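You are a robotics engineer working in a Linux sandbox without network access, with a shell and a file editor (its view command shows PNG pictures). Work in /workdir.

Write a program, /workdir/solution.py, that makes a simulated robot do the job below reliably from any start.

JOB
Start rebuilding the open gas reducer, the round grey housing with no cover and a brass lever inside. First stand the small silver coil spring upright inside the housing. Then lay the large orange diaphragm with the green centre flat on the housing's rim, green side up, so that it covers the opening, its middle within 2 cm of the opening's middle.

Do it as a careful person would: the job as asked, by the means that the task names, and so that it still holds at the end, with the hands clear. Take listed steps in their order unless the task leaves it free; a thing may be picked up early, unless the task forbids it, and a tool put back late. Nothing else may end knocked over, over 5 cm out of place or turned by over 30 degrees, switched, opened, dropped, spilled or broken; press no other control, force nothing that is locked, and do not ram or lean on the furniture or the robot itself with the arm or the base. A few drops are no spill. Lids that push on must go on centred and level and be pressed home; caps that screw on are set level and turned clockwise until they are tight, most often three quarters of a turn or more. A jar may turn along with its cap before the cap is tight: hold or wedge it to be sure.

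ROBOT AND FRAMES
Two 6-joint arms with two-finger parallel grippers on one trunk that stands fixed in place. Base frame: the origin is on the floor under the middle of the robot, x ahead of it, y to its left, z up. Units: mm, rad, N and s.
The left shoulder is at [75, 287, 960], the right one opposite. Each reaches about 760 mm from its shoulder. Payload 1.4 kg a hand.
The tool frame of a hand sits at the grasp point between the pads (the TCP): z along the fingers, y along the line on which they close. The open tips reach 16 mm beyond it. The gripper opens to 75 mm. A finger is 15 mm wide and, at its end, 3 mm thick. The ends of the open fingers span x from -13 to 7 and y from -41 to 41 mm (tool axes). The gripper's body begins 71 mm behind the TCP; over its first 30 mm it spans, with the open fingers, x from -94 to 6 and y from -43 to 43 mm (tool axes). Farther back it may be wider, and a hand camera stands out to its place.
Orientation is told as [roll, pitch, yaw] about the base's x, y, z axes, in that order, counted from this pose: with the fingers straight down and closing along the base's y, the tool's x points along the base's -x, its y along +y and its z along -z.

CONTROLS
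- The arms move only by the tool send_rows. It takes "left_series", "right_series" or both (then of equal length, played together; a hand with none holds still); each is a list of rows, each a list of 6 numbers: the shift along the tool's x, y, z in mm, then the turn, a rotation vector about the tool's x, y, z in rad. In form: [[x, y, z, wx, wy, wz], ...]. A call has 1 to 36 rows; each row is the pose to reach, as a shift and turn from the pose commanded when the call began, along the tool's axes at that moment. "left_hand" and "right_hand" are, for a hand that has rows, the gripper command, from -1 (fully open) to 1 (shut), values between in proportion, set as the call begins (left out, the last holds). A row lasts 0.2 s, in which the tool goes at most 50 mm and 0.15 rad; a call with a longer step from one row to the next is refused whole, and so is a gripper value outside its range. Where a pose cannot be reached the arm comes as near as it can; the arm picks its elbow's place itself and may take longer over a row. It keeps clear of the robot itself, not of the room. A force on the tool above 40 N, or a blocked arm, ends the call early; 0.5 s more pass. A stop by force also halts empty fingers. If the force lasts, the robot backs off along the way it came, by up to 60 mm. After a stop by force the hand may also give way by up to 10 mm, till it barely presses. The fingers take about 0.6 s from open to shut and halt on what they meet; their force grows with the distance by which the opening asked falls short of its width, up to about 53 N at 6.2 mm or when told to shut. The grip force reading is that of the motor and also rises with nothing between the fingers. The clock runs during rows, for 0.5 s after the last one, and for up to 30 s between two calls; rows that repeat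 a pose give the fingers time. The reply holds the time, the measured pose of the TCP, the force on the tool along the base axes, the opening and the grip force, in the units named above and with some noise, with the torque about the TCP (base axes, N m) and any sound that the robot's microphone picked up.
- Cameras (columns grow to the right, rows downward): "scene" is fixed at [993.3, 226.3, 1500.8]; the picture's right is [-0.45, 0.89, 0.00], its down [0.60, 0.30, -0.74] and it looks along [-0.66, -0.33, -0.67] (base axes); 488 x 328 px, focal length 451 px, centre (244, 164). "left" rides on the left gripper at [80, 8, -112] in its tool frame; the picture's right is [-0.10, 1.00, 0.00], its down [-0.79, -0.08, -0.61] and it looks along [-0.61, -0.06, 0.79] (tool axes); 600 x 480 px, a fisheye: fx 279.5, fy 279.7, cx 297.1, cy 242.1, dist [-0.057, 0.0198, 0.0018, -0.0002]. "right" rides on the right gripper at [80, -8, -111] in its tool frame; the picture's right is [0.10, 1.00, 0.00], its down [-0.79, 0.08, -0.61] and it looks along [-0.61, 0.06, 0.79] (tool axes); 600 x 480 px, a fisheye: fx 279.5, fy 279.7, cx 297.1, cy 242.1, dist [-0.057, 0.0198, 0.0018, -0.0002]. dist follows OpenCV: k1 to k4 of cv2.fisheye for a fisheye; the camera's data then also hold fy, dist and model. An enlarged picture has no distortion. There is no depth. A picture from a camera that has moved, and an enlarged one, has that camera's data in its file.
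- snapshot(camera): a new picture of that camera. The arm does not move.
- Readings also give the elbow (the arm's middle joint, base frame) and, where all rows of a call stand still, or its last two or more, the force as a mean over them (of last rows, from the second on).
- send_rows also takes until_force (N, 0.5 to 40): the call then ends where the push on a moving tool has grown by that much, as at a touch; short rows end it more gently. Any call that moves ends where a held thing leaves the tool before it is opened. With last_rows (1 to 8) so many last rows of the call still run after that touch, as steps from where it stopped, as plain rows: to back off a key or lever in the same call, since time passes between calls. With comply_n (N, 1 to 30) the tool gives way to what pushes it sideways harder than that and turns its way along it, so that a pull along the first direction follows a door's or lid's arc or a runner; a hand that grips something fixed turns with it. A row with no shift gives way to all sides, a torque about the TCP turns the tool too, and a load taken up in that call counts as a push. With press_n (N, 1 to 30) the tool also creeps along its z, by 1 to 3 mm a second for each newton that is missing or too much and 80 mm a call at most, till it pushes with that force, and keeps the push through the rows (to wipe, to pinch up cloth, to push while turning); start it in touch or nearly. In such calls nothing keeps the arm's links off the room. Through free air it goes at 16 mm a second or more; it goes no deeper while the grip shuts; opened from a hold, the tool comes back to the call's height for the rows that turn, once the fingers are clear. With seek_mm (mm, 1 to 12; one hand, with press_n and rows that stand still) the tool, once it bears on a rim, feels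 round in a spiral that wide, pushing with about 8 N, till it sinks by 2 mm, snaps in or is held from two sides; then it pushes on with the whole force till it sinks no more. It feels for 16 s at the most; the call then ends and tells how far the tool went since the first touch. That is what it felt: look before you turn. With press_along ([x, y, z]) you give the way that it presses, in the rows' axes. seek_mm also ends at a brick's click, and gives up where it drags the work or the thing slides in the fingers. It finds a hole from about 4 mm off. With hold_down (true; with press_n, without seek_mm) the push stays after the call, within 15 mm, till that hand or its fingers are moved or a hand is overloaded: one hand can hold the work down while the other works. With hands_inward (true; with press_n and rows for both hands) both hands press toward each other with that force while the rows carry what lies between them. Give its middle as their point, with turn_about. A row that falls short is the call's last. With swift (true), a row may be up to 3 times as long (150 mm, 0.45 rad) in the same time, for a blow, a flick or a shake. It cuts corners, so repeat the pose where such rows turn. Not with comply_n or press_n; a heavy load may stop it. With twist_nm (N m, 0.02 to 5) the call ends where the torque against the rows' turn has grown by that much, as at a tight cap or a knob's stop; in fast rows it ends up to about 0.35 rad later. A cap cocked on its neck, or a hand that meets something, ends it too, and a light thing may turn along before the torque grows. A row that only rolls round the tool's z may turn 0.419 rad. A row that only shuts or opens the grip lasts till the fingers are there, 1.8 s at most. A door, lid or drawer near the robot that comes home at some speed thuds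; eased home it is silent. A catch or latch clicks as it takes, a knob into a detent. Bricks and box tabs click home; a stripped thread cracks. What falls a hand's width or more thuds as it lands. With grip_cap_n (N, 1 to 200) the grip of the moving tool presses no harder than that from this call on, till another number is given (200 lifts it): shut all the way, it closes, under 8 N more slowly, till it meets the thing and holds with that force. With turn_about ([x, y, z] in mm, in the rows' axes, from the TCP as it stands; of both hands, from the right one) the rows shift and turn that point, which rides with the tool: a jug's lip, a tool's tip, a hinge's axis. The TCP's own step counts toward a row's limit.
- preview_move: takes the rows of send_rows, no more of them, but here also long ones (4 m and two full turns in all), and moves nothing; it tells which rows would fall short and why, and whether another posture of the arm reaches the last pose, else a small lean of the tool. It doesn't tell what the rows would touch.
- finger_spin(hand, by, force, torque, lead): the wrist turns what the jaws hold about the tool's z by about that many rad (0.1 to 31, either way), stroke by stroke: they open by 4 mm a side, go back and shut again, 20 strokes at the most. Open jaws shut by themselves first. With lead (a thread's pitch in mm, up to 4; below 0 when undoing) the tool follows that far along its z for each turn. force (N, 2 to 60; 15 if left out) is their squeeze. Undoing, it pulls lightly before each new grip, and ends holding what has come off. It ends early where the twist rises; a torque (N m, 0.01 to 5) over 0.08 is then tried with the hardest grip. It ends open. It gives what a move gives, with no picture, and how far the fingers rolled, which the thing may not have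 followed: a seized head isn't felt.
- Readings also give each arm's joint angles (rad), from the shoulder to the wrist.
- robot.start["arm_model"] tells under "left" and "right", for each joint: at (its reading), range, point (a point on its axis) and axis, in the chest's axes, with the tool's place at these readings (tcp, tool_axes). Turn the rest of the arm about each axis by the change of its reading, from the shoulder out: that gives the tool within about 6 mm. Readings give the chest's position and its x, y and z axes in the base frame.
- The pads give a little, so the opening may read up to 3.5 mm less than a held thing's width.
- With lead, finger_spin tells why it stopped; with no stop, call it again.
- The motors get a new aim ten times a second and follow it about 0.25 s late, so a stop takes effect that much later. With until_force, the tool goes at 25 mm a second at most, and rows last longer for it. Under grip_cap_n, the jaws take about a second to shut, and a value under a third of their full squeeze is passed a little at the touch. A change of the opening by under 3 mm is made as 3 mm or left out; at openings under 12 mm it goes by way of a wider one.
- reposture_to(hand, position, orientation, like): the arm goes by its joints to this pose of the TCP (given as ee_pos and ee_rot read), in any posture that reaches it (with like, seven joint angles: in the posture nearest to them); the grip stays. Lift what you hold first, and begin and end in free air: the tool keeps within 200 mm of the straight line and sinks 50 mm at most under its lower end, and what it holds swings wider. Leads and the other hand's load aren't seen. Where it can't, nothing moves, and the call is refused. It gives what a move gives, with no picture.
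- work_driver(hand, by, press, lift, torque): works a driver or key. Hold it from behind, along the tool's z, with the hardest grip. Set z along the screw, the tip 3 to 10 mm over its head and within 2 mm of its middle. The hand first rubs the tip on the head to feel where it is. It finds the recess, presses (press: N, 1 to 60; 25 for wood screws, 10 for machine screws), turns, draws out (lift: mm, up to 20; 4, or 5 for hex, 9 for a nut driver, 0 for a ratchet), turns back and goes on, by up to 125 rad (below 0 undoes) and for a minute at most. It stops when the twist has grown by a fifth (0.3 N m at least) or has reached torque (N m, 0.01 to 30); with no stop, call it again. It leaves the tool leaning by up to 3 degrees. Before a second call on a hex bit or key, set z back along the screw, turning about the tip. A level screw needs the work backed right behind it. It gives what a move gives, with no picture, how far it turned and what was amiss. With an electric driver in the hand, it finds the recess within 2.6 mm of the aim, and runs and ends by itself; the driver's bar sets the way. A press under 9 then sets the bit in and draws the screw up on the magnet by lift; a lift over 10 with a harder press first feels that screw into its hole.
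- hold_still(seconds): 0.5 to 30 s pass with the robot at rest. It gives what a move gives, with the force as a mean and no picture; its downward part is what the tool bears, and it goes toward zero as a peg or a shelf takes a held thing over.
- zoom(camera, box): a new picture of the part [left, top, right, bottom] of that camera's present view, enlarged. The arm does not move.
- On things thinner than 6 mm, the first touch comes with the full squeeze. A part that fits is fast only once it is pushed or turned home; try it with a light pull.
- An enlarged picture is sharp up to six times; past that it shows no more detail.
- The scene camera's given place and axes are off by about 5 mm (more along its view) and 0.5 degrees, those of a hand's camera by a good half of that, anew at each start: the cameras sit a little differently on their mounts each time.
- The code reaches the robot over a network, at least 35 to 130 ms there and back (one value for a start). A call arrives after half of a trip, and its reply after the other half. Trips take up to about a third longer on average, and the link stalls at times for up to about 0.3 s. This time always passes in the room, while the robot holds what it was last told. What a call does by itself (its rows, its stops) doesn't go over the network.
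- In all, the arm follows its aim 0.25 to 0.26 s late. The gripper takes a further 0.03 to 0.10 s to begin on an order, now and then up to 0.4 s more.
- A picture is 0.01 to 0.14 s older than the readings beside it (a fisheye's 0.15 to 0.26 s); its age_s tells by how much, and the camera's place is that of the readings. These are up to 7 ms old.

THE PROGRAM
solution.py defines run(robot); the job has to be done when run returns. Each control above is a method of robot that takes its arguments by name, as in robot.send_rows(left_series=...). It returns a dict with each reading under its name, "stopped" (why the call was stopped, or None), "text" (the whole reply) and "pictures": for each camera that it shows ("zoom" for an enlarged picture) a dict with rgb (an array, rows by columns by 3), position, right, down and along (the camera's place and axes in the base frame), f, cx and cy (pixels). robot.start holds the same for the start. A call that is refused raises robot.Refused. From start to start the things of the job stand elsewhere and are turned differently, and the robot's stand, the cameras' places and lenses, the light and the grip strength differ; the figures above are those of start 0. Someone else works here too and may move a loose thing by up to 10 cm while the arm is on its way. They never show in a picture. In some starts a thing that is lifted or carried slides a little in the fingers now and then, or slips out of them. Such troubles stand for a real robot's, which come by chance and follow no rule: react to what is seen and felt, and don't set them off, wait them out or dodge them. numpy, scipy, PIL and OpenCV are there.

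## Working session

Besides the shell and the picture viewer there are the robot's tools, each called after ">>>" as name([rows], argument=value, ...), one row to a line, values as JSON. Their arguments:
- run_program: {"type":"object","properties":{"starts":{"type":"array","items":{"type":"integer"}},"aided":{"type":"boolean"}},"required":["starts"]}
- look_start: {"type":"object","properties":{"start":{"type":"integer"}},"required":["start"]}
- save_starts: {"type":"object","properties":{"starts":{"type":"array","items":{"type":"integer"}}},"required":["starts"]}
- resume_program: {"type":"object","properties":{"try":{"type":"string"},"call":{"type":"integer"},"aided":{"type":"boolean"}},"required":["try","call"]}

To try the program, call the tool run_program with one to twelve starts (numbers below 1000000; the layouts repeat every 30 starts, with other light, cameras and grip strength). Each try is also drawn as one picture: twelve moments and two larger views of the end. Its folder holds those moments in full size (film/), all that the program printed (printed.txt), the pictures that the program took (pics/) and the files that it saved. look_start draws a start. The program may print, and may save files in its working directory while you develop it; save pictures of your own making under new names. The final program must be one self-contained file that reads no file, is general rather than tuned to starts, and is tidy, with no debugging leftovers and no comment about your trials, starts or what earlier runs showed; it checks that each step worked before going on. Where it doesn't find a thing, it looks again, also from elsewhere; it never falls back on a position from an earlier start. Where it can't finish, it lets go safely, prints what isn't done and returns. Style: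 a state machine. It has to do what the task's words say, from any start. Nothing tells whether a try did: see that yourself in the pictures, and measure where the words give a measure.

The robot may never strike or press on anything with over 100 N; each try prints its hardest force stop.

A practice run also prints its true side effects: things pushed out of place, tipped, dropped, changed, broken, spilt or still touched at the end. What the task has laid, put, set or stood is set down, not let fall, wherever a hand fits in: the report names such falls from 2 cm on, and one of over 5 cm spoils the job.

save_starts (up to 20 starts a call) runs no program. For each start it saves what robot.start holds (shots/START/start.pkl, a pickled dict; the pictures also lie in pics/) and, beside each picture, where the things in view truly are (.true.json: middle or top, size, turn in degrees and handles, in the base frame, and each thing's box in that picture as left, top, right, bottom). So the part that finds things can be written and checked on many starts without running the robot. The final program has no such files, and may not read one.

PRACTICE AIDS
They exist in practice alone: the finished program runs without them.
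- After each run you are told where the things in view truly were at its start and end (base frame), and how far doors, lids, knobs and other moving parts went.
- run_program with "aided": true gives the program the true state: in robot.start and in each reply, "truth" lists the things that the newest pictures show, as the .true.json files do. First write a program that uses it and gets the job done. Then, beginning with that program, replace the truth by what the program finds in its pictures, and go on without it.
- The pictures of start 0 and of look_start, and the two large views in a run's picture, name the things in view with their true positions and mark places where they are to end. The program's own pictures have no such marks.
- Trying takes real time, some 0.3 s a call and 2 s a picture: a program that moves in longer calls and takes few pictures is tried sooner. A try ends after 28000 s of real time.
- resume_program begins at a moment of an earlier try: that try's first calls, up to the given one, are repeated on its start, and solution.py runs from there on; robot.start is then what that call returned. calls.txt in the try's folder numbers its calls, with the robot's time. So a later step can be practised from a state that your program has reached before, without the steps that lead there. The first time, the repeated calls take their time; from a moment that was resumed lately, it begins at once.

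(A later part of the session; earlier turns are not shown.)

```bash
cd /workdir && ls && wc -l src/* solution.py && cat build.sh final.sh
```

```text
__pycache__
base_x.py
build.sh
dev.py
exp_end.py
exp_grip.py
exp_rel.py
final.sh
g_sab.py
good_016.py
kin.py
lib.py
look.py
mont.py
pics
runs
shots
solution.py
src
src_v1
start0
stats.py
sub.py
t1.py
t10.py
t11.py
t12.py
t2.py
t3.py
t4.py
t5.py
t6.py
t7.py
t8.py
t9.py
tmp.py
v.sh
w.sh
    64 src/a_head.py
   390 src/b_vision.py
   216 src/c_hand.py
   263 src/d_plan.py
   427 src/e_job.py
    37 src/f_debug.py
  1397 solution.py
  2794 total
cd /workdir; cat src/*.py > solution.py; python3 -m py_compile solution.py
cd /workdir; cat src/[a-e]_*.py | grep -vE '^\s*log\(' > solution.py; python3 -m py_compile solution.py
```

>>> run_program(starts=[57,26,40,11,1,77,84,87,59,41])

```text
start 57: the program ran to its end; ended at 144 s after 97 calls; force stops 0; side effects: none; picture: runs/030_start57/film.png
truly, at the start (base frame, mm): idle spring middle [408.0, -135.0, 808.0], turned 113.0 degrees; reducer two top [442.0, 102.0, 830.0], turned -2.0 degrees; orange diaphragm middle [533.0, -102.0, 808.0], turned -161.0 degrees; open reducer rim top [442.0, 102.0, 854.0], turned 33.0 degrees; reducer valve lever middle [430.0, 102.0, 840.0], turned to -0.0 degrees (shut 0.0, open 14.0); flat gas reducer middle [458.0, 108.0, 827.0], turned -2.0 degrees
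truly, at the end (base frame, mm): idle spring middle [460.0, 73.0, 838.0], turned 118.0 degrees; reducer two top [442.0, 102.0, 830.0], turned -2.0 degrees; orange diaphragm middle [440.0, 102.0, 863.0], turned -140.0 degrees; open reducer rim top [442.0, 102.0, 854.0], turned 33.0 degrees; teal solenoid coil middle [695.0, -352.0, 825.0], turned -125.0 degrees; hex key middle [675.0, -481.0, 807.0], turned -88.0 degrees; thread tape spool middle [695.0, -240.0, 813.0], turned -80.0 degrees
truly, parts that move: reducer valve lever turns from 0 (shut) to 14 (open) degrees: -0 at the start, -0 to -0 on the way, -0 at the end; vice jaw slides from 0 (shut) to 80 (open) mm: 0 at the start, 0 to 0 on the way, 0 at the end; vice screw bar turns from 0 (shut) to 200 (open) degrees: 0 at the start, 0 to 0 on the way, 0 at the end
Done: the spring stands in the housing and the diaphragm lies on its rim.

start 26: the program ran to its end; ended at 166 s after 118 calls; force stops 0; side effects: none; picture: runs/030_start26/film.png
truly, at the start (base frame, mm): idle spring middle [435.0, -108.0, 808.0], turned -176.0 degrees; reducer two top [483.0, 126.0, 830.0], turned 0.0 degrees; orange diaphragm middle [543.0, -129.0, 808.0], turned 17.0 degrees; open reducer rim top [483.0, 126.0, 854.0], turned 35.0 degrees; reducer valve lever middle [471.0, 126.0, 840.0], turned to -0.0 degrees (shut 0.0, open 14.0); flat gas reducer middle [499.0, 133.0, 827.0], turned 0.0 degrees
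truly, at the end (base frame, mm): reducer two top [483.0, 126.0, 830.0], turned 1.0 degrees; orange diaphragm middle [482.0, 126.0, 863.0], turned 53.0 degrees; open reducer rim top [483.0, 126.0, 854.0], turned 36.0 degrees; teal solenoid coil middle [695.0, -352.0, 825.0], turned -125.0 degrees; hex key middle [675.0, -481.0, 807.0], turned -88.0 degrees; thread tape spool middle [695.0, -240.0, 813.0], turned -80.0 degrees
truly, parts that move: reducer valve lever turns from 0 (shut) to 14 (open) degrees: -0 at the start, -0 to -0 on the way, -0 at the end; vice jaw slides from 0 (shut) to 80 (open) mm: 0 at the start, 0 to 0 on the way, 0 at the end; vice screw bar turns from 0 (shut) to 200 (open) degrees: 0 at the start, 0 to 0 on the way, 0 at the end
Done: the spring stands in the housing and the diaphragm lies on its rim.

start 40: the program ran to its end; ended at 114 s after 75 calls; force stops 0; side effects: none; picture: runs/030_start40/film.png
truly, at the start (base frame, mm): idle spring middle [414.0, -141.0, 808.0], turned 107.0 degrees; reducer two top [466.0, 49.0, 830.0], turned 11.0 degrees; orange diaphragm middle [549.0, -170.0, 808.0], turned -86.0 degrees; open reducer rim top [466.0, 49.0, 854.0], turned 46.0 degrees; reducer valve lever middle [454.0, 47.0, 840.0], turned to -0.0 degrees (shut 0.0, open 14.0); flat gas reducer middle [481.0, 58.0, 827.0], turned 11.0 degrees; thread tape spool middle [695.0, -290.0, 813.0], turned -80.0 degrees
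truly, at the end (base frame, mm): idle spring middle [483.0, 23.0, 838.0], turned 112.0 degrees; reducer two top [466.0, 49.0, 830.0], turned 11.0 degrees; orange diaphragm middle [460.0, 52.0, 863.0], turned -48.0 degrees; open reducer rim top [466.0, 49.0, 854.0], turned 46.0 degrees; thread tape spool middle [695.0, -290.0, 813.0], turned -80.0 degrees; reducer valve lever middle [454.0, 47.0, 840.0], turned to -0.0 degrees (shut 0.0, open 14.0); teal solenoid coil middle [695.0, -402.0, 825.0], turned -125.0 degrees
truly, parts that move: reducer valve lever turns from 0 (shut) to 14 (open) degrees: -0 at the start, -0 to -0 on the way, -0 at the end; vice jaw slides from 0 (shut) to 80 (open) mm: 0 at the start, 0 to 0 on the way, 0 at the end; vice screw bar turns from 0 (shut) to 200 (open) degrees: 0 at the start, 0 to 0 on the way, 0 at the end
Done: the spring stands in the housing and the diaphragm lies on its rim.

start 11: the program ran to its end; ended at 129 s after 89 calls; force stops 0; side effects: none; picture: runs/030_start11/film.png
truly, at the start (base frame, mm): idle spring middle [445.0, -78.0, 808.0], turned -149.0 degrees; reducer two top [467.0, 111.0, 830.0], turned -63.0 degrees; orange diaphragm middle [496.0, -275.0, 808.0], turned 25.0 degrees; open reducer rim top [467.0, 111.0, 854.0], turned -28.0 degrees; reducer valve lever middle [462.0, 121.0, 840.0], turned to -0.0 degrees (shut 0.0, open 14.0); flat gas reducer middle [480.0, 100.0, 827.0], turned -63.0 degrees
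truly, at the end (base frame, mm): idle spring middle [499.0, 110.0, 838.0], turned -171.0 degrees; reducer two top [467.0, 111.0, 830.0], turned -63.0 degrees; orange diaphragm middle [463.0, 112.0, 863.0], turned 71.0 degrees; open reducer rim top [467.0, 111.0, 854.0], turned -28.0 degrees; reducer valve lever middle [462.0, 122.0, 840.0], turned to -0.0 degrees (shut 0.0, open 14.0); thread tape spool middle [695.0, -290.0, 813.0], turned -80.0 degrees; teal solenoid coil middle [695.0, -402.0, 825.0], turned -125.0 degrees
truly, parts that move: reducer valve lever turns from 0 (shut) to 14 (open) degrees: -0 at the start, -0 to -0 on the way, -0 at the end; vice jaw slides from 0 (shut) to 80 (open) mm: 0 at the start, 0 to 0 on the way, 0 at the end; vice screw bar turns from 0 (shut) to 200 (open) degrees: 0 at the start, 0 to 0 on the way, 0 at the end
Done: the spring stands in the housing and the diaphragm lies on its rim.

start 1: the program ran to its end; ended at 136 s after 96 calls; force stops 0; side effects: none; picture: runs/030_start1/film.png
truly, at the start (base frame, mm): idle spring middle [428.0, -165.0, 808.0], turned -172.0 degrees; reducer two top [467.0, 130.0, 830.0], turned -101.0 degrees; orange diaphragm middle [532.0, -175.0, 808.0], turned -92.0 degrees; open reducer rim top [467.0, 130.0, 854.0], turned -66.0 degrees; reducer valve lever middle [469.0, 142.0, 840.0], turned to -0.0 degrees (shut 0.0, open 14.0); flat gas reducer middle [470.0, 113.0, 827.0], turned -101.0 degrees
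truly, at the end (base frame, mm): idle spring middle [446.0, 119.0, 838.0], turned -163.0 degrees; reducer two top [467.0, 130.0, 830.0], turned -101.0 degrees; orange diaphragm middle [464.0, 131.0, 863.0], turned -45.0 degrees; open reducer rim top [467.0, 130.0, 854.0], turned -66.0 degrees; flat gas reducer middle [470.0, 113.0, 827.0], turned -101.0 degrees
truly, parts that move: reducer valve lever turns from 0 (shut) to 14 (open) degrees: -0 at the start, -0 to -0 on the way, -0 at the end
Done: the spring stands in the housing and the diaphragm lies on its rim.

start 77: the program ran to its end; ended at 123 s after 86 calls; force stops 0; side effects: none; picture: runs/030_start77/film.png
truly, at the start (base frame, mm): idle spring middle [370.0, -40.0, 808.0], turned -90.0 degrees; reducer two top [432.0, 167.0, 830.0], turned -136.0 degrees; orange diaphragm middle [400.0, -158.0, 808.0], turned 62.0 degrees; open reducer rim top [432.0, 167.0, 854.0], turned -101.0 degrees; reducer valve lever middle [441.0, 175.0, 840.0], turned to -0.0 degrees (shut 0.0, open 14.0); flat gas reducer middle [425.0, 151.0, 827.0], turned -136.0 degrees
truly, at the end (base frame, mm): reducer two top [432.0, 167.0, 830.0], turned -136.0 degrees; orange diaphragm middle [429.0, 166.0, 863.0], turned 87.0 degrees; open reducer rim top [432.0, 167.0, 854.0], turned -101.0 degrees; flat gas reducer middle [425.0, 151.0, 827.0], turned -136.0 degrees; teal solenoid coil middle [645.0, -352.0, 825.0], turned -125.0 degrees; hex key middle [625.0, -481.0, 807.0], turned -88.0 degrees; thread tape spool middle [645.0, -240.0, 813.0], turned -80.0 degrees; black knurled idle screw middle [707.0, -281.0, 912.0], turned 168.0 degrees
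truly, parts that move: reducer valve lever turns from 0 (shut) to 14 (open) degrees: -0 at the start, -0 to -0 on the way, -0 at the end; vice jaw slides from 0 (shut) to 80 (open) mm: 0 at the start, 0 to 0 on the way, 0 at the end
Done: the spring stands in the housing and the diaphragm lies on its rim.

start 84: the program ran to its end; ended at 127 s after 87 calls; force stops 0; side effects: none; picture: runs/030_start84/film.png
truly, at the start (base frame, mm): idle spring middle [428.0, -202.0, 808.0], turned 117.0 degrees; reducer two top [466.0, 120.0, 830.0], turned 29.0 degrees; orange diaphragm middle [530.0, -160.0, 808.0], turned -90.0 degrees; open reducer rim top [466.0, 120.0, 854.0], turned 64.0 degrees; reducer valve lever middle [456.0, 114.0, 840.0], turned to -0.0 degrees (shut 0.0, open 14.0); flat gas reducer middle [477.0, 133.0, 827.0], turned 29.0 degrees
truly, at the end (base frame, mm): idle spring middle [489.0, 104.0, 838.0], turned 149.0 degrees; reducer two top [466.0, 120.0, 830.0], turned 29.0 degrees; orange diaphragm middle [467.0, 118.0, 863.0], turned -48.0 degrees; open reducer rim top [466.0, 120.0, 854.0], turned 64.0 degrees; reducer valve lever middle [456.0, 114.0, 840.0], turned to -0.0 degrees (shut 0.0, open 14.0); flat gas reducer middle [477.0, 133.0, 827.0], turned 29.0 degrees
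truly, parts that move: reducer valve lever turns from 0 (shut) to 14 (open) degrees: -0 at the start, -0 to -0 on the way, -0 at the end
Done: the spring stands in the housing and the diaphragm lies on its rim.

start 87: the program ran to its end; ended at 122 s after 86 calls; force stops 0; side effects: none; picture: runs/030_start87/film.png
truly, at the start (base frame, mm): idle spring middle [408.0, -135.0, 808.0], turned 113.0 degrees; reducer two top [442.0, 102.0, 830.0], turned -2.0 degrees; orange diaphragm middle [533.0, -102.0, 808.0], turned -161.0 degrees; open reducer rim top [442.0, 102.0, 854.0], turned 33.0 degrees; reducer valve lever middle [430.0, 102.0, 840.0], turned to -0.0 degrees (shut 0.0, open 14.0); flat gas reducer middle [458.0, 108.0, 827.0], turned -2.0 degrees
truly, at the end (base frame, mm): idle spring middle [458.0, 74.0, 838.0], turned 117.0 degrees; reducer two top [442.0, 102.0, 830.0], turned -2.0 degrees; orange diaphragm middle [440.0, 105.0, 863.0], turned -159.0 degrees; open reducer rim top [442.0, 102.0, 854.0], turned 33.0 degrees; reducer valve lever middle [430.0, 102.0, 840.0], turned to -0.0 degrees (shut 0.0, open 14.0); flat gas reducer middle [458.0, 108.0, 827.0], turned -2.0 degrees
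truly, parts that move: reducer valve lever turns from 0 (shut) to 14 (open) degrees: -0 at the start, -0 to -0 on the way, -0 at the end
Done: the spring stands in the housing and the diaphragm lies on its rim.

start 59: the program ran to its end; ended at 126 s after 91 calls; force stops 0; side effects: none; picture: runs/030_start59/film.png
truly, at the start (base frame, mm): idle spring middle [554.0, -132.0, 808.0], turned -115.0 degrees; reducer two top [464.0, 105.0, 830.0], turned 13.0 degrees; orange diaphragm middle [540.0, -290.0, 808.0], turned 56.0 degrees; open reducer rim top [464.0, 105.0, 854.0], turned 48.0 degrees; reducer valve lever middle [452.0, 102.0, 840.0], turned to -0.0 degrees (shut 0.0, open 14.0); flat gas reducer middle [478.0, 115.0, 827.0], turned 13.0 degrees; thread tape spool middle [695.0, -290.0, 813.0], turned -80.0 degrees
truly, at the end (base frame, mm): reducer two top [464.0, 105.0, 830.0], turned 13.0 degrees; orange diaphragm middle [465.0, 102.0, 863.0], turned 98.0 degrees; open reducer rim top [464.0, 105.0, 854.0], turned 48.0 degrees; reducer valve lever middle [452.0, 102.0, 840.0], turned to -0.0 degrees (shut 0.0, open 14.0); flat gas reducer middle [478.0, 115.0, 827.0], turned 13.0 degrees; thread tape spool middle [695.0, -290.0, 813.0], turned -80.0 degrees; teal solenoid coil middle [695.0, -402.0, 825.0], turned -125.0 degrees
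truly, parts that move: reducer valve lever turns from 0 (shut) to 14 (open) degrees: -0 at the start, -0 to -0 on the way, -0 at the end
Done: the spring stands in the housing and the diaphragm lies on its rim.

start 41: the program ran to its end; ended at 119 s after 81 calls; force stops 0; side effects: none; picture: runs/030_start41/film.png
truly, at the start (base frame, mm): idle spring middle [445.0, -78.0, 808.0], turned -149.0 degrees; reducer two top [467.0, 111.0, 830.0], turned -63.0 degrees; orange diaphragm middle [496.0, -275.0, 808.0], turned 25.0 degrees; open reducer rim top [467.0, 111.0, 854.0], turned -28.0 degrees; reducer valve lever middle [462.0, 121.0, 840.0], turned to -0.0 degrees (shut 0.0, open 14.0); flat gas reducer middle [480.0, 100.0, 827.0], turned -63.0 degrees
truly, at the end (base frame, mm): idle spring middle [500.0, 110.0, 838.0], turned -110.0 degrees; reducer two top [467.0, 111.0, 830.0], turned -63.0 degrees; orange diaphragm middle [464.0, 114.0, 863.0], turned 71.0 degrees; open reducer rim top [467.0, 111.0, 854.0], turned -28.0 degrees; reducer valve lever middle [462.0, 122.0, 840.0], turned to -0.0 degrees (shut 0.0, open 14.0); thread tape spool middle [695.0, -290.0, 813.0], turned -80.0 degrees; teal solenoid coil middle [695.0, -402.0, 825.0], turned -125.0 degrees
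truly, parts that move: reducer valve lever turns from 0 (shut) to 14 (open) degrees: -0 at the start, -0 to -0 on the way, -0 at the end; vice jaw slides from 0 (shut) to 80 (open) mm: 0 at the start, 0 to 0 on the way, 0 at the end; vice screw bar turns from 0 (shut) to 200 (open) degrees: 0 at the start, 0 to 0 on the way, 0 at the end
Done: the spring stands in the housing and the diaphragm lies on its rim.
```

```bash
cd /workdir && python3 stats.py 030; sh final.sh; wc -l solution.py; sed -n 1,470p solution.py
```

```text
start1 g 2 sS 0.97 1 sW 0.97 2 s20 0.79 s10 0.82 d 0.47 0.51 0.44 held 0.39 rim 0.38 0.40 dn 0.3 0.1 tx 3.1 1.9 tz 3.34 3.3 -1.93 -0.8 [(25,0.1),(4,1.4)] 
start11 g 2 sS 0.93 1 sW 0.95 4 s20 0.00 s10 0.84 d 0.50 0.48 0.42 held 0.38 rim 0.41 0.44 dn 0.4 0.8 tx 2.2 1.3 tz -2.21 -2.2 -1.17 -1.2 [(30,1.0),(5,1.8)] 
start26 g 3 sS 0.93 1 sW 0.96 1 s20 0.89 s10 0.87 d 0.48 0.40 0.39 held 0.32 rim 0.43 0.41 dn 1.5 0.9 tx 0.5 1.0 tz -2.30 -2.3 -1.57 0.1 [(27,0.4),(1,0.4)] 
start40 g 2 sS 0.90 1 sW 0.95 1 s20 0.91 s10 0.87 d 0.55 0.49 0.44 held 0.39 rim 0.43 0.37 dn 0.6 0.3 tx 1.6 0.8 tz -3.13 -3.1 -2.32 -2.3 [(31,0.3),(7,0.4)] 
start41 g 2 sS 0.91 1 sW 0.93 1 s20 0.93 s10 0.91 d 0.52 0.49 0.43 held 0.40 rim 0.43 0.47 dn 2.7 0.6 tx 2.0 2.3 tz -4.13 -4.1 -0.57 -0.6 [(33,0.7),(5,0.1)] 
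start57 g 2 sS 0.89 1 sW 0.95 1 s20 0.94 s10 0.89 d 0.55 0.50 0.46 held 0.39 rim 0.42 0.34 dn 1.5 0.9 tx 1.1 0.5 tz -3.77 -3.8 -2.27 -2.3 [(33,0.4),(3,0.6)] 
start59 g 2 sS 0.93 1 sW 0.96 3 s20 0.00 s10 0.93 d 0.56 0.51 0.46 held 0.41 rim 0.40 0.41 dn 0.6 1.0 tx 4.4 0.4 tz -2.43 -2.4 -1.19 -1.2 [(31,1.3),(3,0.8)] 
start77 g 2 sS 0.92 1 sW 0.97 1 s20 0.81 s10 0.87 d 0.52 0.00 0.41 held 0.28 rim 0.41 0.47 dn 2.6 0.7 tx 1.0 1.2 tz -2.04 -2.0 -1.30 -1.3 [(28,1.7),(3,0.3)] 
start84 g 2 sS 0.89 1 sW 0.94 5 s20 0.00 s10 0.87 d 0.47 0.44 0.40 held 0.33 rim 0.36 0.36 dn 0.0 1.0 tx 3.0 1.8 tz -1.65 -1.6 -0.12 -0.1 [(31,0.6),(2,1.2)] 
start87 g 2 sS 0.93 1 sW 0.95 1 s20 0.92 s10 0.89 d 0.52 0.48 0.45 held 0.36 rim 0.40 0.46 dn 0.7 1.7 tx 0.4 1.5 tz -6.48 -6.5 -0.72 -0.7 [(32,0.6),(4,1.2)] 
1340 solution.py
"""Stand the coil spring in the open gas reducer, then lay the diaphragm on its rim.

The scene camera finds the things roughly. Each grasp and each setting-down is then steered by the
hand's own camera, which fits a model of the thing and compares it with the fingertips, and ends
by touch. Where no single arm reaches both the thing and the housing, one arm first sets the thing
down within reach of the other. Lengths are in mm, angles in rad.
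"""
from contextlib import suppress
from dataclasses import dataclass, replace

import cv2
import numpy as np
from scipy import ndimage
from scipy.spatial.transform import Rotation

UP = np.array([0.0, 0.0, 1.0])
LEVEL = np.array([1.0, 1.0, 0.0])
NO_PINCH = np.zeros(3)
BENCH_Z = 800.0

# The spring, about its middle.
SPRING_HALF = 8.5
COIL_RADIUS = 7.9
COIL_TURNS = (0.0, 0.7, 3.5, 4.2)
COIL_HEIGHTS = (-7.85, -7.35, 7.35, 7.85)

# The diaphragm, about the middle of its orange face.
DISC_RADIUS = 69.0
DISC_CIRCLES = ((65.9, 0.0), (70.0, -2.0), (43.8, 2.5))
DISC_THICKNESS = 3.0
PLATE_HEIGHT = 4.5
STUD_TOP = 14.0

# The housing, about the middle of its rim, with x along the lever.
RIM_Z = BENCH_Z + 52.6
RIM_CREST = 2.3
FLOOR_DEPTH = 25.2
SEAT_DEPTH = 22.8
LEVER_DEPTH = 13.5
RIM_RADIUS = 72.2
BORE_RADIUS = 58.1
RIM_CIRCLES = ((RIM_RADIUS, -0.2), (69.2, RIM_CREST), (66.3, -0.2), (BORE_RADIUS, -6.2))
INNER_CIRCLES = ((66.4, -6.4), (BORE_RADIUS, -FLOOR_DEPTH))
OUTER_CIRCLES = ((72.5, -28.3), (72.5, -49.0))
HOUSING_RODS = (  # The lever, its posts, the ports and the lugs, as (end, end, radius).
    ((-8, 0, -14), (33, 0, -14), 7), ((-8, 0, -22), (33, 0, -22), 7), ((15, -7, -16), (15, 7, -16), 7),
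    ((0, 70, -33), (0, 90, -33), 11), ((-70, 0, -20), (-97, 0, -20), 10), ((0, -70, -24), (0, -100, -24), 14),
    *(((x, y, -50), (x, y, -8), 9) for x in (-55, 55) for y in (-55, 55)))

# The arms, and the gripper in its tool frame.
ARM_BASES = {"left": np.array([60.0, 300.0, 960.0]), "right": np.array([60.0, -300.0, 960.0])}
ARM_LENGTH = 516.0
MAX_STRETCH = 497.0
MAX_WRIST_BEND = np.radians(99)
FINGERS_DOWN = np.diag([-1.0, 1.0, -1.0])
FULL_OPENING = 75.0
FULL_GRIP = 200.0
SIGHT_LINE = np.linspace((5.0, 0.0, 5.0), (80.0, 0.0, -111.0), 20)
TIP_CORNERS = np.array([[6.0, 0.0, 15.7], [-5.5, 0.0, 15.2]])
FINGER_EDGES = (  # As (end, end), with y counted from the pad.
    ((6, 0, 14.8), (6, 1.8, -25.2)), ((6, 1.55, 14.8), (6, 2.85, -25.2)), ((6, 0, 15.8), (6, 2.5, 15.8)),
    ((6, 3.05, 14.8), (6, 7.3, -10.2)), ((6, 7.3, -10.2), (6, 11.4, -21.2)),
    ((6, 0, 14.8), (-5.5, 0.05, 15.1)), ((-5.5, 0.05, 15.1), (-35.5, 1.6, -15.2)))
FINGER_BACKS = (((6, 11, -21), (6, 26, -55)), ((-5.5, 3, 15), (-35, 11, -15)), ((-35, 11, -15), (-75, 20, -55)))


def unit(v):
    return v / np.linalg.norm(v, axis=-1, keepdims=True)


def turn(rotvec):
    return Rotation.from_rotvec(rotvec).as_matrix()


def twist(axes, goal_axes):
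    """The rotation vector, in the first axes, that leads to the second."""
    return Rotation.from_matrix(axes.T @ goal_axes).as_rotvec()


def between(axes, goal_axes, shares):
    return axes @ turn(np.outer(shares, twist(axes, goal_axes)))


def angle_between(a, b):
    return float(np.arccos(np.clip(unit(a) @ unit(b), -1, 1)))


def swing_onto(a, b):
    """The shortest turn that takes direction a to direction b."""
    normal = np.cross(a, b)
    return turn(normal * angle_between(a, b) / (np.linalg.norm(normal) + 1e-12))


def ring(radius, height=0.0, count=72):
    a = np.arange(count) * 2 * np.pi / count
    return np.c_[radius * np.cos(a), radius * np.sin(a), np.full(count, height)]


def grid(xs, ys, z):
    return np.array([(x, y, z) for x in xs for y in ys], float)


def around(point, reach, step):
    steps = np.arange(-reach, reach + 1, step)
    return grid(point[0] + steps, point[1] + steps, point[2])


def blur(image, sigma):
    return cv2.GaussianBlur(image, (0, 0), sigma)


def sample(image, pixels):
    """Values of an image at an array of (column, row) pairs; zero outside it."""
    flat = np.clip(pixels, -9, 9999).astype(np.float32).reshape(-1, pixels.shape[-2], 2)
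    parts = [cv2.remap(image, flat[i:i + 30000], None, cv2.INTER_LINEAR)
             for i in range(0, len(flat), 30000)]
    return np.concatenate(parts).reshape(pixels.shape[:-1] + image.shape[2:])


@dataclass
class Found:
    """A thing as seen: its middle, its axis, and how well its model fits (1 is perfect)."""
    middle: np.ndarray
    axis: np.ndarray
    quality: float = 0.0
    lever: np.ndarray = None
    squash: np.ndarray = None

    @property
    def tilt(self):
        return angle_between(self.axis, UP)

    def place(self, shape):
        """A shape's points at this place and tilt."""
        return self.middle + shape @ swing_onto(UP, self.axis).T


class View:
    """A picture with its camera. `blinds` are the outlines of things known to stand in the way."""

    def __init__(self, picture):
        self.rgb = np.asarray(picture["rgb"], np.float32)
        self.position = np.asarray(picture["position"], float)
        self.axes = np.array([picture[k] for k in ("right", "down", "along")], float)
        self.focal = np.array([picture["f"], picture.get("fy", picture["f"])])
        self.centre = np.array([picture["cx"], picture["cy"]]) - 0.5
        self.dist = picture.get("dist")
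        self.size = np.array(self.rgb.shape[1::-1])
        self.blinds = []

    def project(self, points):
        local = (points - self.position) @ self.axes.T
        if self.dist is None:
            return self.centre + self.focal * local[..., :2] / np.maximum(local[..., 2:], 1.0)
        radial = np.hypot(local[..., :1], local[..., 1:2]) + 1e-9
        theta = np.arctan2(radial, local[..., 2:])
        bent = theta * np.polyval([*self.dist[::-1], 1.0], theta ** 2)
        return self.centre + self.focal * local[..., :2] * (bent / radial)

    def shows(self, points, margin=0.0):
        pixels = self.project(points)
        return np.all((pixels >= margin) & (pixels <= self.size - 1 - margin), axis=-1)

    def scale(self, point):
        """Pixels per mm at a point."""
        return self.focal[0] / np.linalg.norm(point - self.position)

    def sight_axes(self, point):
        """Two axes across the line of sight to a point, and the line itself."""
        along = unit(point - self.position)
        right = unit(np.cross(self.axes[1], along))
        return np.array([right, np.cross(along, right), along])

    def slide(self, found, height):
        """A found thing, moved along the line of sight to a known height."""
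        along = found.middle - self.position
        return replace(found, middle=found.middle + along * (height - found.middle[2]) / along[2])

    def chroma(self, warm, cool):
        """The log ratio of two colour channels."""
        return np.log((self.rgb[..., warm] + 12) / (self.rgb[..., cool] + 12))


def edge_field(channels, contrast):
    """Thin edges, as vectors at twice the edge normal's angle: of about length 1 where well over `contrast`."""
    field = 0.0
    for channel in channels:
        smooth = blur(channel, 0.8)
        gx, gy = cv2.Sobel(smooth, -1, 1, 0) / 8, cv2.Sobel(smooth, -1, 0, 1) / 8
        field = field + np.dstack([gx * gx - gy * gy, 2 * gx * gy])
    strength = np.sqrt(np.linalg.norm(field, axis=2))
    return field / np.square(1.5 * blur(strength, 1.5) + contrast)[..., None]


def edge_support(field, curves):
    """How well an edge field runs along each point of the given pixel curves."""
    tangent = np.gradient(curves, axis=-2)
    tx, ty = tangent[..., 0], tangent[..., 1]
    seen = sample(field, curves)
    return (seen[..., 0] * (ty * ty - tx * tx) - seen[..., 1] * 2 * tx * ty) / (tx * tx + ty * ty + 1e-9)


def evolve(score, field, start, spread, blurs, count=200):
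    """Cross-entropy search for the best parameters, on ever less blurred versions of a field."""
    rng = np.random.default_rng(0)
    mean, cov = np.array(start, float), np.diag(np.square(spread))
    for sigma in blurs:
        smooth = blur(field, sigma)
        for _ in range(3):
            trials = rng.multivariate_normal(mean, cov, count)
            elite = trials[np.argsort(score(smooth, trials))[-count // 10:]]
            cov = 0.3 * cov + 0.7 * (elite - mean).T @ (elite - mean) / len(elite)
            mean = elite.mean(0)
    return mean, float(score(smooth, mean[None])[0])


def fit_circles(view, field, model, starts, slack, pinch=NO_PINCH):
    """Fit coaxial circles to an edge field from each start; gives the fits, the best first.

    `model` gives the circles and their points' weights for a place. `slack` is the doubt across the
    line of sight, along it, and in tilt. Fingers that close along `pinch` centre the circles and
    squash them that way.
    """
    firmness = np.array([0.25, 1, 1, 1, 0.25, 1]) if pinch.any() else 1.0

    def fit(start, slack, squash_slack):
        circles, weights = model(start.middle)
        sight, base = view.sight_axes(start.middle), swing_onto(UP, start.axis)
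        hinges = np.array([sight[0], np.cross(start.axis, sight[0])])
        spread = firmness * np.array([*slack, squash_slack])[[0, 0, 1, 2, 2, 3]]

        def poses(p):
            return start.middle + p[:, :3] @ sight, turn(p[:, 3:5] @ hinges) @ base

        def score(smooth, p):
            middles, turns = poses(p)
            points = circles.reshape(-1, 3) @ turns.transpose(0, 2, 1)
            points = middles[:, None] + points - (p[:, 5:] * (points @ pinch))[..., None] * pinch
            support = edge_support(smooth, view.project(points).reshape(len(p), len(circles), -1, 2))
            return (support * weights).sum((1, 2)) - 0.002 * np.square(p[:, :5] / spread[:5]).sum(1)

        blurs = np.geomspace(max(0.6 * slack[0] * view.scale(start.middle), 0.8), 0.6, 6)
        best, quality = evolve(score, field, [0, 0, 0, 0, 0, start.squash @ pinch], spread, blurs)
        middles, turns = poses(best[None])
        return Found(middles[0], turns[0][:, 2], quality, squash=best[5] * pinch)

    squashes = np.arange(0.05, 0.55, 0.1) if pinch.any() else [0.0]
    rough = [fit(replace(start, squash=squash * pinch), slack, 0.04) for start in starts for squash in squashes]
    rough.sort(key=lambda found: -found.quality)
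    return sorted((fit(found, (1.5, 4.0, 0.03), 0.02) for found in rough[:2]), key=lambda found: -found.quality)


def peaks(points, scores, apart, count):
    """The best-scoring points that lie well apart."""
    chosen = []
    scores = scores.copy()
    while len(chosen) < count and len(scores) and scores.max() > 0:
        chosen.append(points[np.argmax(scores)])
        scores[np.linalg.norm(points - chosen[-1], axis=1) < apart] = 0
    return chosen


def find_diaphragm(view, places, slack, axes_at, pinch=NO_PINCH):
    """Look among `places` for an orange ring round a green centre, and fit its circles, tilted as `axes_at` says."""
    warmth = view.chroma(0, 1)
    green = np.concatenate([ring(15, 2, 12), ring(28, 2, 24)])
    orange = ring(55, 0, 36)

    def colour(points):
        return sample(warmth, view.project(points))

    match = colour(places[:, None] + orange).mean(1) - colour(places[:, None] + green).mean(1)
    starts = [Found(place, axis) for place in peaks(places, match - 0.15, 60, 2) for axis in axes_at(place)]
    field = edge_field([np.log(view.rgb[..., k] + 12) for k in range(3)], 0.03)
    circles = np.array([ring(r, z) for r, z in DISC_CIRCLES])
    for found in fit_circles(view, field, lambda middle: (circles, 3 / circles.size), starts, slack, pinch):
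        contrast = np.median(colour(found.place(orange))) - np.median(colour(found.place(green)))
        if found.quality > (0.18 if pinch.any() else 0.25) and contrast > 0.3:
            return found
    return None


def refind_diaphragm(view, expected, reach, slack, pinch=NO_PINCH):
    return find_diaphragm(view, around(expected.middle, reach, 5), slack, lambda place: [expected.axis], pinch)


def hidden_mask(view, diaphragm):
    """The pixels that the fingers and the diaphragm take up."""
    blinds = list(view.blinds)
    if diaphragm is not None:
        outline = np.concatenate([ring(DISC_RADIUS + 2, z) for z in (1, -DISC_THICKNESS - 1)])
        if diaphragm.squash is not None and diaphragm.squash.any():
            outline -= np.outer(outline @ unit(diaphragm.squash), diaphragm.squash)
        blinds.append(diaphragm.place(outline))
    mask = np.zeros(view.rgb.shape[:2], np.uint8)
    for outline in blinds:
        pixels = np.clip(view.project(outline), -5000, 5000)
        cv2.fillConvexPoly(mask, cv2.convexHull(pixels.round().astype(np.int32)), 1)
    return mask


def rim_model(view, middle, hidden):
    """The housing's circles, with weight on the points that are in sight."""
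    circles = np.array([ring(r, z, 56) for r, z in RIM_CIRCLES + INNER_CIRCLES + OUTER_CIRCLES])
    to_eye = view.position - middle - circles
    visible = view.shows(middle + circles, 2) & (sample(hidden, view.project(middle + circles)) == 0)
    visible[-len(OUTER_CIRCLES):] &= (circles * to_eye * LEVEL).sum(-1)[-len(OUTER_CIRCLES):] > 0
    outside = np.linalg.norm(circles[..., :2], axis=-1) > DISC_RADIUS + 1
    for radius, height in RIM_CIRCLES:
        rise = height - circles[..., 2:]
        crossing = np.linalg.norm((circles + to_eye * rise / to_eye[..., 2:])[..., :2], axis=-1)
        visible &= (rise[..., 0] <= 0.5) | (outside == (crossing > radius))
    return circles, visible / (visible.sum() + 30.0)


def find_lever(view, rim):
    """The direction from the housing's middle to its brass lever, or None where no brass stands out."""
    brass = view.chroma(0, 2) + view.chroma(1, 2)
    bar = grid(np.arange(-10, 37, 3), (-4, 0, 4), -LEVER_DEPTH)
    headings = np.arange(0, 2 * np.pi, 0.05)
    bars = bar @ turn(np.outer(headings, UP)).transpose(0, 2, 1)
    match = sample(brass, view.project(rim.place(bars))).mean(1)
    floor = np.median(sample(brass, view.project(rim.place(ring(30, -FLOOR_DEPTH)))))
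    heading = headings[np.argmax(ndimage.uniform_filter1d(match, 5, mode="wrap"))]
    return np.array([np.cos(heading), np.sin(heading), 0.0]) if match.max() - floor > 0.25 else None


def find_housing(view, places, slack, diaphragm, tries=4):
    """Look among `places` for the housing's circles. The lever must show too, unless it may be hidden."""
    if not len(places):
        return None
    hidden = hidden_mask(view, diaphragm)
    field = edge_field([np.log(view.rgb.mean(2) + 12)], 0.01) * (1 - hidden[..., None])
    coarse = blur(field, max(0.4 * slack[0] * view.scale(places.mean(0)), 0.7))
    outline, weights = (array[:, ::2] for array in rim_model(view, places.mean(0), 0 * hidden))
    match = (edge_support(coarse, view.project(places[:, None, None] + outline)) * weights).sum((1, 2))
    starts = [Found(place, UP) for place in peaks(places, match, 7, tries)]
    for rim in fit_circles(view, field, lambda middle: rim_model(view, middle, hidden), starts, slack):
        covered = sample(hidden, view.project(rim.place(ring(30, -LEVER_DEPTH)))).any()
        rim.lever = None if covered else find_lever(view, rim)
        if rim.quality > (0.15 if covered else 0.22) and (covered or rim.lever is not None):
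            return rim
    return None


def refind_housing(view, expected, reach, diaphragm):
    """Look for the housing about where it is expected; with a wide reach, at several heights too."""
    if reach < 10:
        return find_housing(view, around(expected.middle, reach, 3), (2.5, 4, 0.02), diaphragm, tries=1)
    places = np.concatenate([around(expected.middle + rise * UP, reach, 3) for rise in (-6, 0, 6, 12)])
    return find_housing(view, places, (4, 8, 0.05), diaphragm)


def wire_map(view, scale):
    """How much each pixel looks like thin, bright wire: 0 to 1."""
    grey = blur(np.log(view.rgb.mean(2) + 12), max(0.15 * scale, 0.4))
    size = 2 * int(2.0 * scale + 1) + 1
    ridge = cv2.morphologyEx(grey, cv2.MORPH_TOPHAT, cv2.getStructuringElement(cv2.MORPH_ELLIPSE, (size, size)))
    return np.tanh(np.square(ridge / 0.25))


class CoilFit:
    """Fits the spring's helix to a patch of a wire map that faces the camera."""
    SIDE, DENSITY = 72, 2.0

    def __init__(self, view, wires, middle, slack):
        self.middle, self.slack = middle, slack
        self.sight = view.sight_axes(middle)
        self.range = np.linalg.norm(middle - view.position)
        steps = (np.arange(self.SIDE) - self.SIDE / 2) / self.DENSITY
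        plane = middle + steps[None, :, None] * self.sight[0] + steps[:, None, None] * self.sight[1]
        self.patch = sample(blur(wires, 0.15 * view.scale(middle)), view.project(plane))
        self.turns = np.linspace(0, COIL_TURNS[-1], 300)
        self.heights = np.interp(self.turns, COIL_TURNS, COIL_HEIGHTS)

    def draw(self, p, base):
        a = p[5] + 2 * np.pi * self.turns
        coil = np.c_[COIL_RADIUS * np.cos(a), COIL_RADIUS * np.sin(a), self.heights]
        local = coil @ (self.sight @ base @ turn([p[3], p[4], 0])).T + p[:3]
        pixels = local[:, :2] / (1 + local[:, 2:] / self.range) * self.DENSITY + self.SIDE / 2
        pixels = np.clip(pixels, 0, self.SIDE - 2)
        corner = pixels.astype(int)
        fx, fy = (pixels - corner).T
        index = corner[:, 1] * self.SIDE + corner[:, 0]
        image = np.bincount(np.r_[index, index + 1, index + self.SIDE, index + self.SIDE + 1],
                            np.r_[(1 - fx) * (1 - fy), fx * (1 - fy), (1 - fx) * fy, fx * fy], self.SIDE ** 2)
        return np.tanh(4 * blur(image.reshape(self.SIDE, self.SIDE).astype(np.float32), 0.8))

    def solve(self, p, base, sigma, rounds):
        """Refine a pose (shift, tilt, phase); gives it with its correlation to the patch."""
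        def normal(image):
            image = blur(image, sigma).ravel().astype(float)
            image -= image.mean()
            return image / (np.linalg.norm(image) + 1e-9)

        target = normal(self.patch)
        prior = 0.03 / np.array([30, 30, self.slack[1], self.slack[2], self.slack[2], 1e3])

        def misfit(q):
            return np.r_[normal(self.draw(q, base)) - target, q * prior]

        steps = np.diag([0.1, 0.1, 0.5, 0.01, 0.01, 0.05])
        for _ in range(rounds):
            now = misfit(p)
            slope = np.array([misfit(p + step) - now for step in steps])
            p = p - np.linalg.solve(slope @ slope.T + 1e-7 * np.eye(6), slope @ now) @ steps
        return 1 - np.square(misfit(p)).sum() / 2, p

    def best(self, axes):
        starts = []
        for axis in axes:
            base = swing_onto(UP, axis)
            _, rough = self.solve(np.zeros(6), base, 4.0, 3)
            for phase in np.arange(5) * 2 * np.pi / 5:
                starts.append((*self.solve(np.r_[rough[:2], 0, 0, 0, phase], base, 1.5, 4), base))
        starts.sort(key=lambda start: -start[0])
        quality, p, base = max(((*self.solve(p, base, 0.7, 8), base) for _, p, base in starts[:3]),
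                               key=lambda fit: fit[0])
        axis = base @ turn([p[3], p[4], 0])[:, 2]
        return Found(self.middle + p[:3] @ self.sight, axis if axis[2] >= 0 else -axis, quality)


def find_spring(view, places, slack, least_quality=0.77):
    """Look among `places` for a tangle of bright wire, and fit the helix to it, standing or else lying."""
    places = places[view.shows(places, 2)]
    if not len(places):
        return None
    scale = view.scale(places.mean(0))
    wires = wire_map(view, scale)
    tangle = sample(blur(wires, 5 * scale) - blur(wires, 12 * scale), view.project(places[:, None]))[:, 0]
    fits = [CoilFit(view, wires, place, slack) for place in peaks(places, tangle - 0.04, 15, 5)]
    best, to_beat = None, least_quality
    for axes, head_start in (([UP], 0.04), (ring(1, 0, 12)[:6], 0.0)):
        for fit in fits:
            found = fit.best(axes)
            if found.quality > to_beat:
                best, to_beat = found, found.quality + head_start
            if to_beat > 0.93:
                return best
    return best


def search_spring(close_up, places, start, tile, slack):
    """Enlarge one patch of `places` after another, from `start` outward. Gives the spring and the view of it."""
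    while len(places):
        point = places[np.argmin(np.linalg.norm(places - start, axis=1))]
        view = close_up(point, tile)
        found = find_spring(view, places, slack)
        if found is not None:
            return found, view
        places = places[~view.shows(places, 25) & (np.linalg.norm(places - point, axis=1) > tile / 3)]
    return None, None


class Interrupted(Exception):
    """A step did not work: the hand met something, lost what it held, or saw something amiss."""


def finger_lines(lines, opening, count):
    """Points along these lines on the one finger, then on the other, in the tool frame."""
    points = np.array([np.linspace(a, b, count) for a, b in lines]) + [0, opening / 2, 0]
    return np.concatenate([points, points * [1, -1, 1]])


def hand_outline(opening):
    """Points on the fingers, the gripper's body and the camera, in the tool frame."""
    body = grid(np.linspace(-94, 6, 4), np.linspace(-43, 43, 4), -71)
    camera = grid((70, 95), (-20, 0, 20), -100)
    return np.concatenate([finger_lines(FINGER_EDGES + FINGER_BACKS, opening, 5).reshape(-1, 3), body, camera])
```

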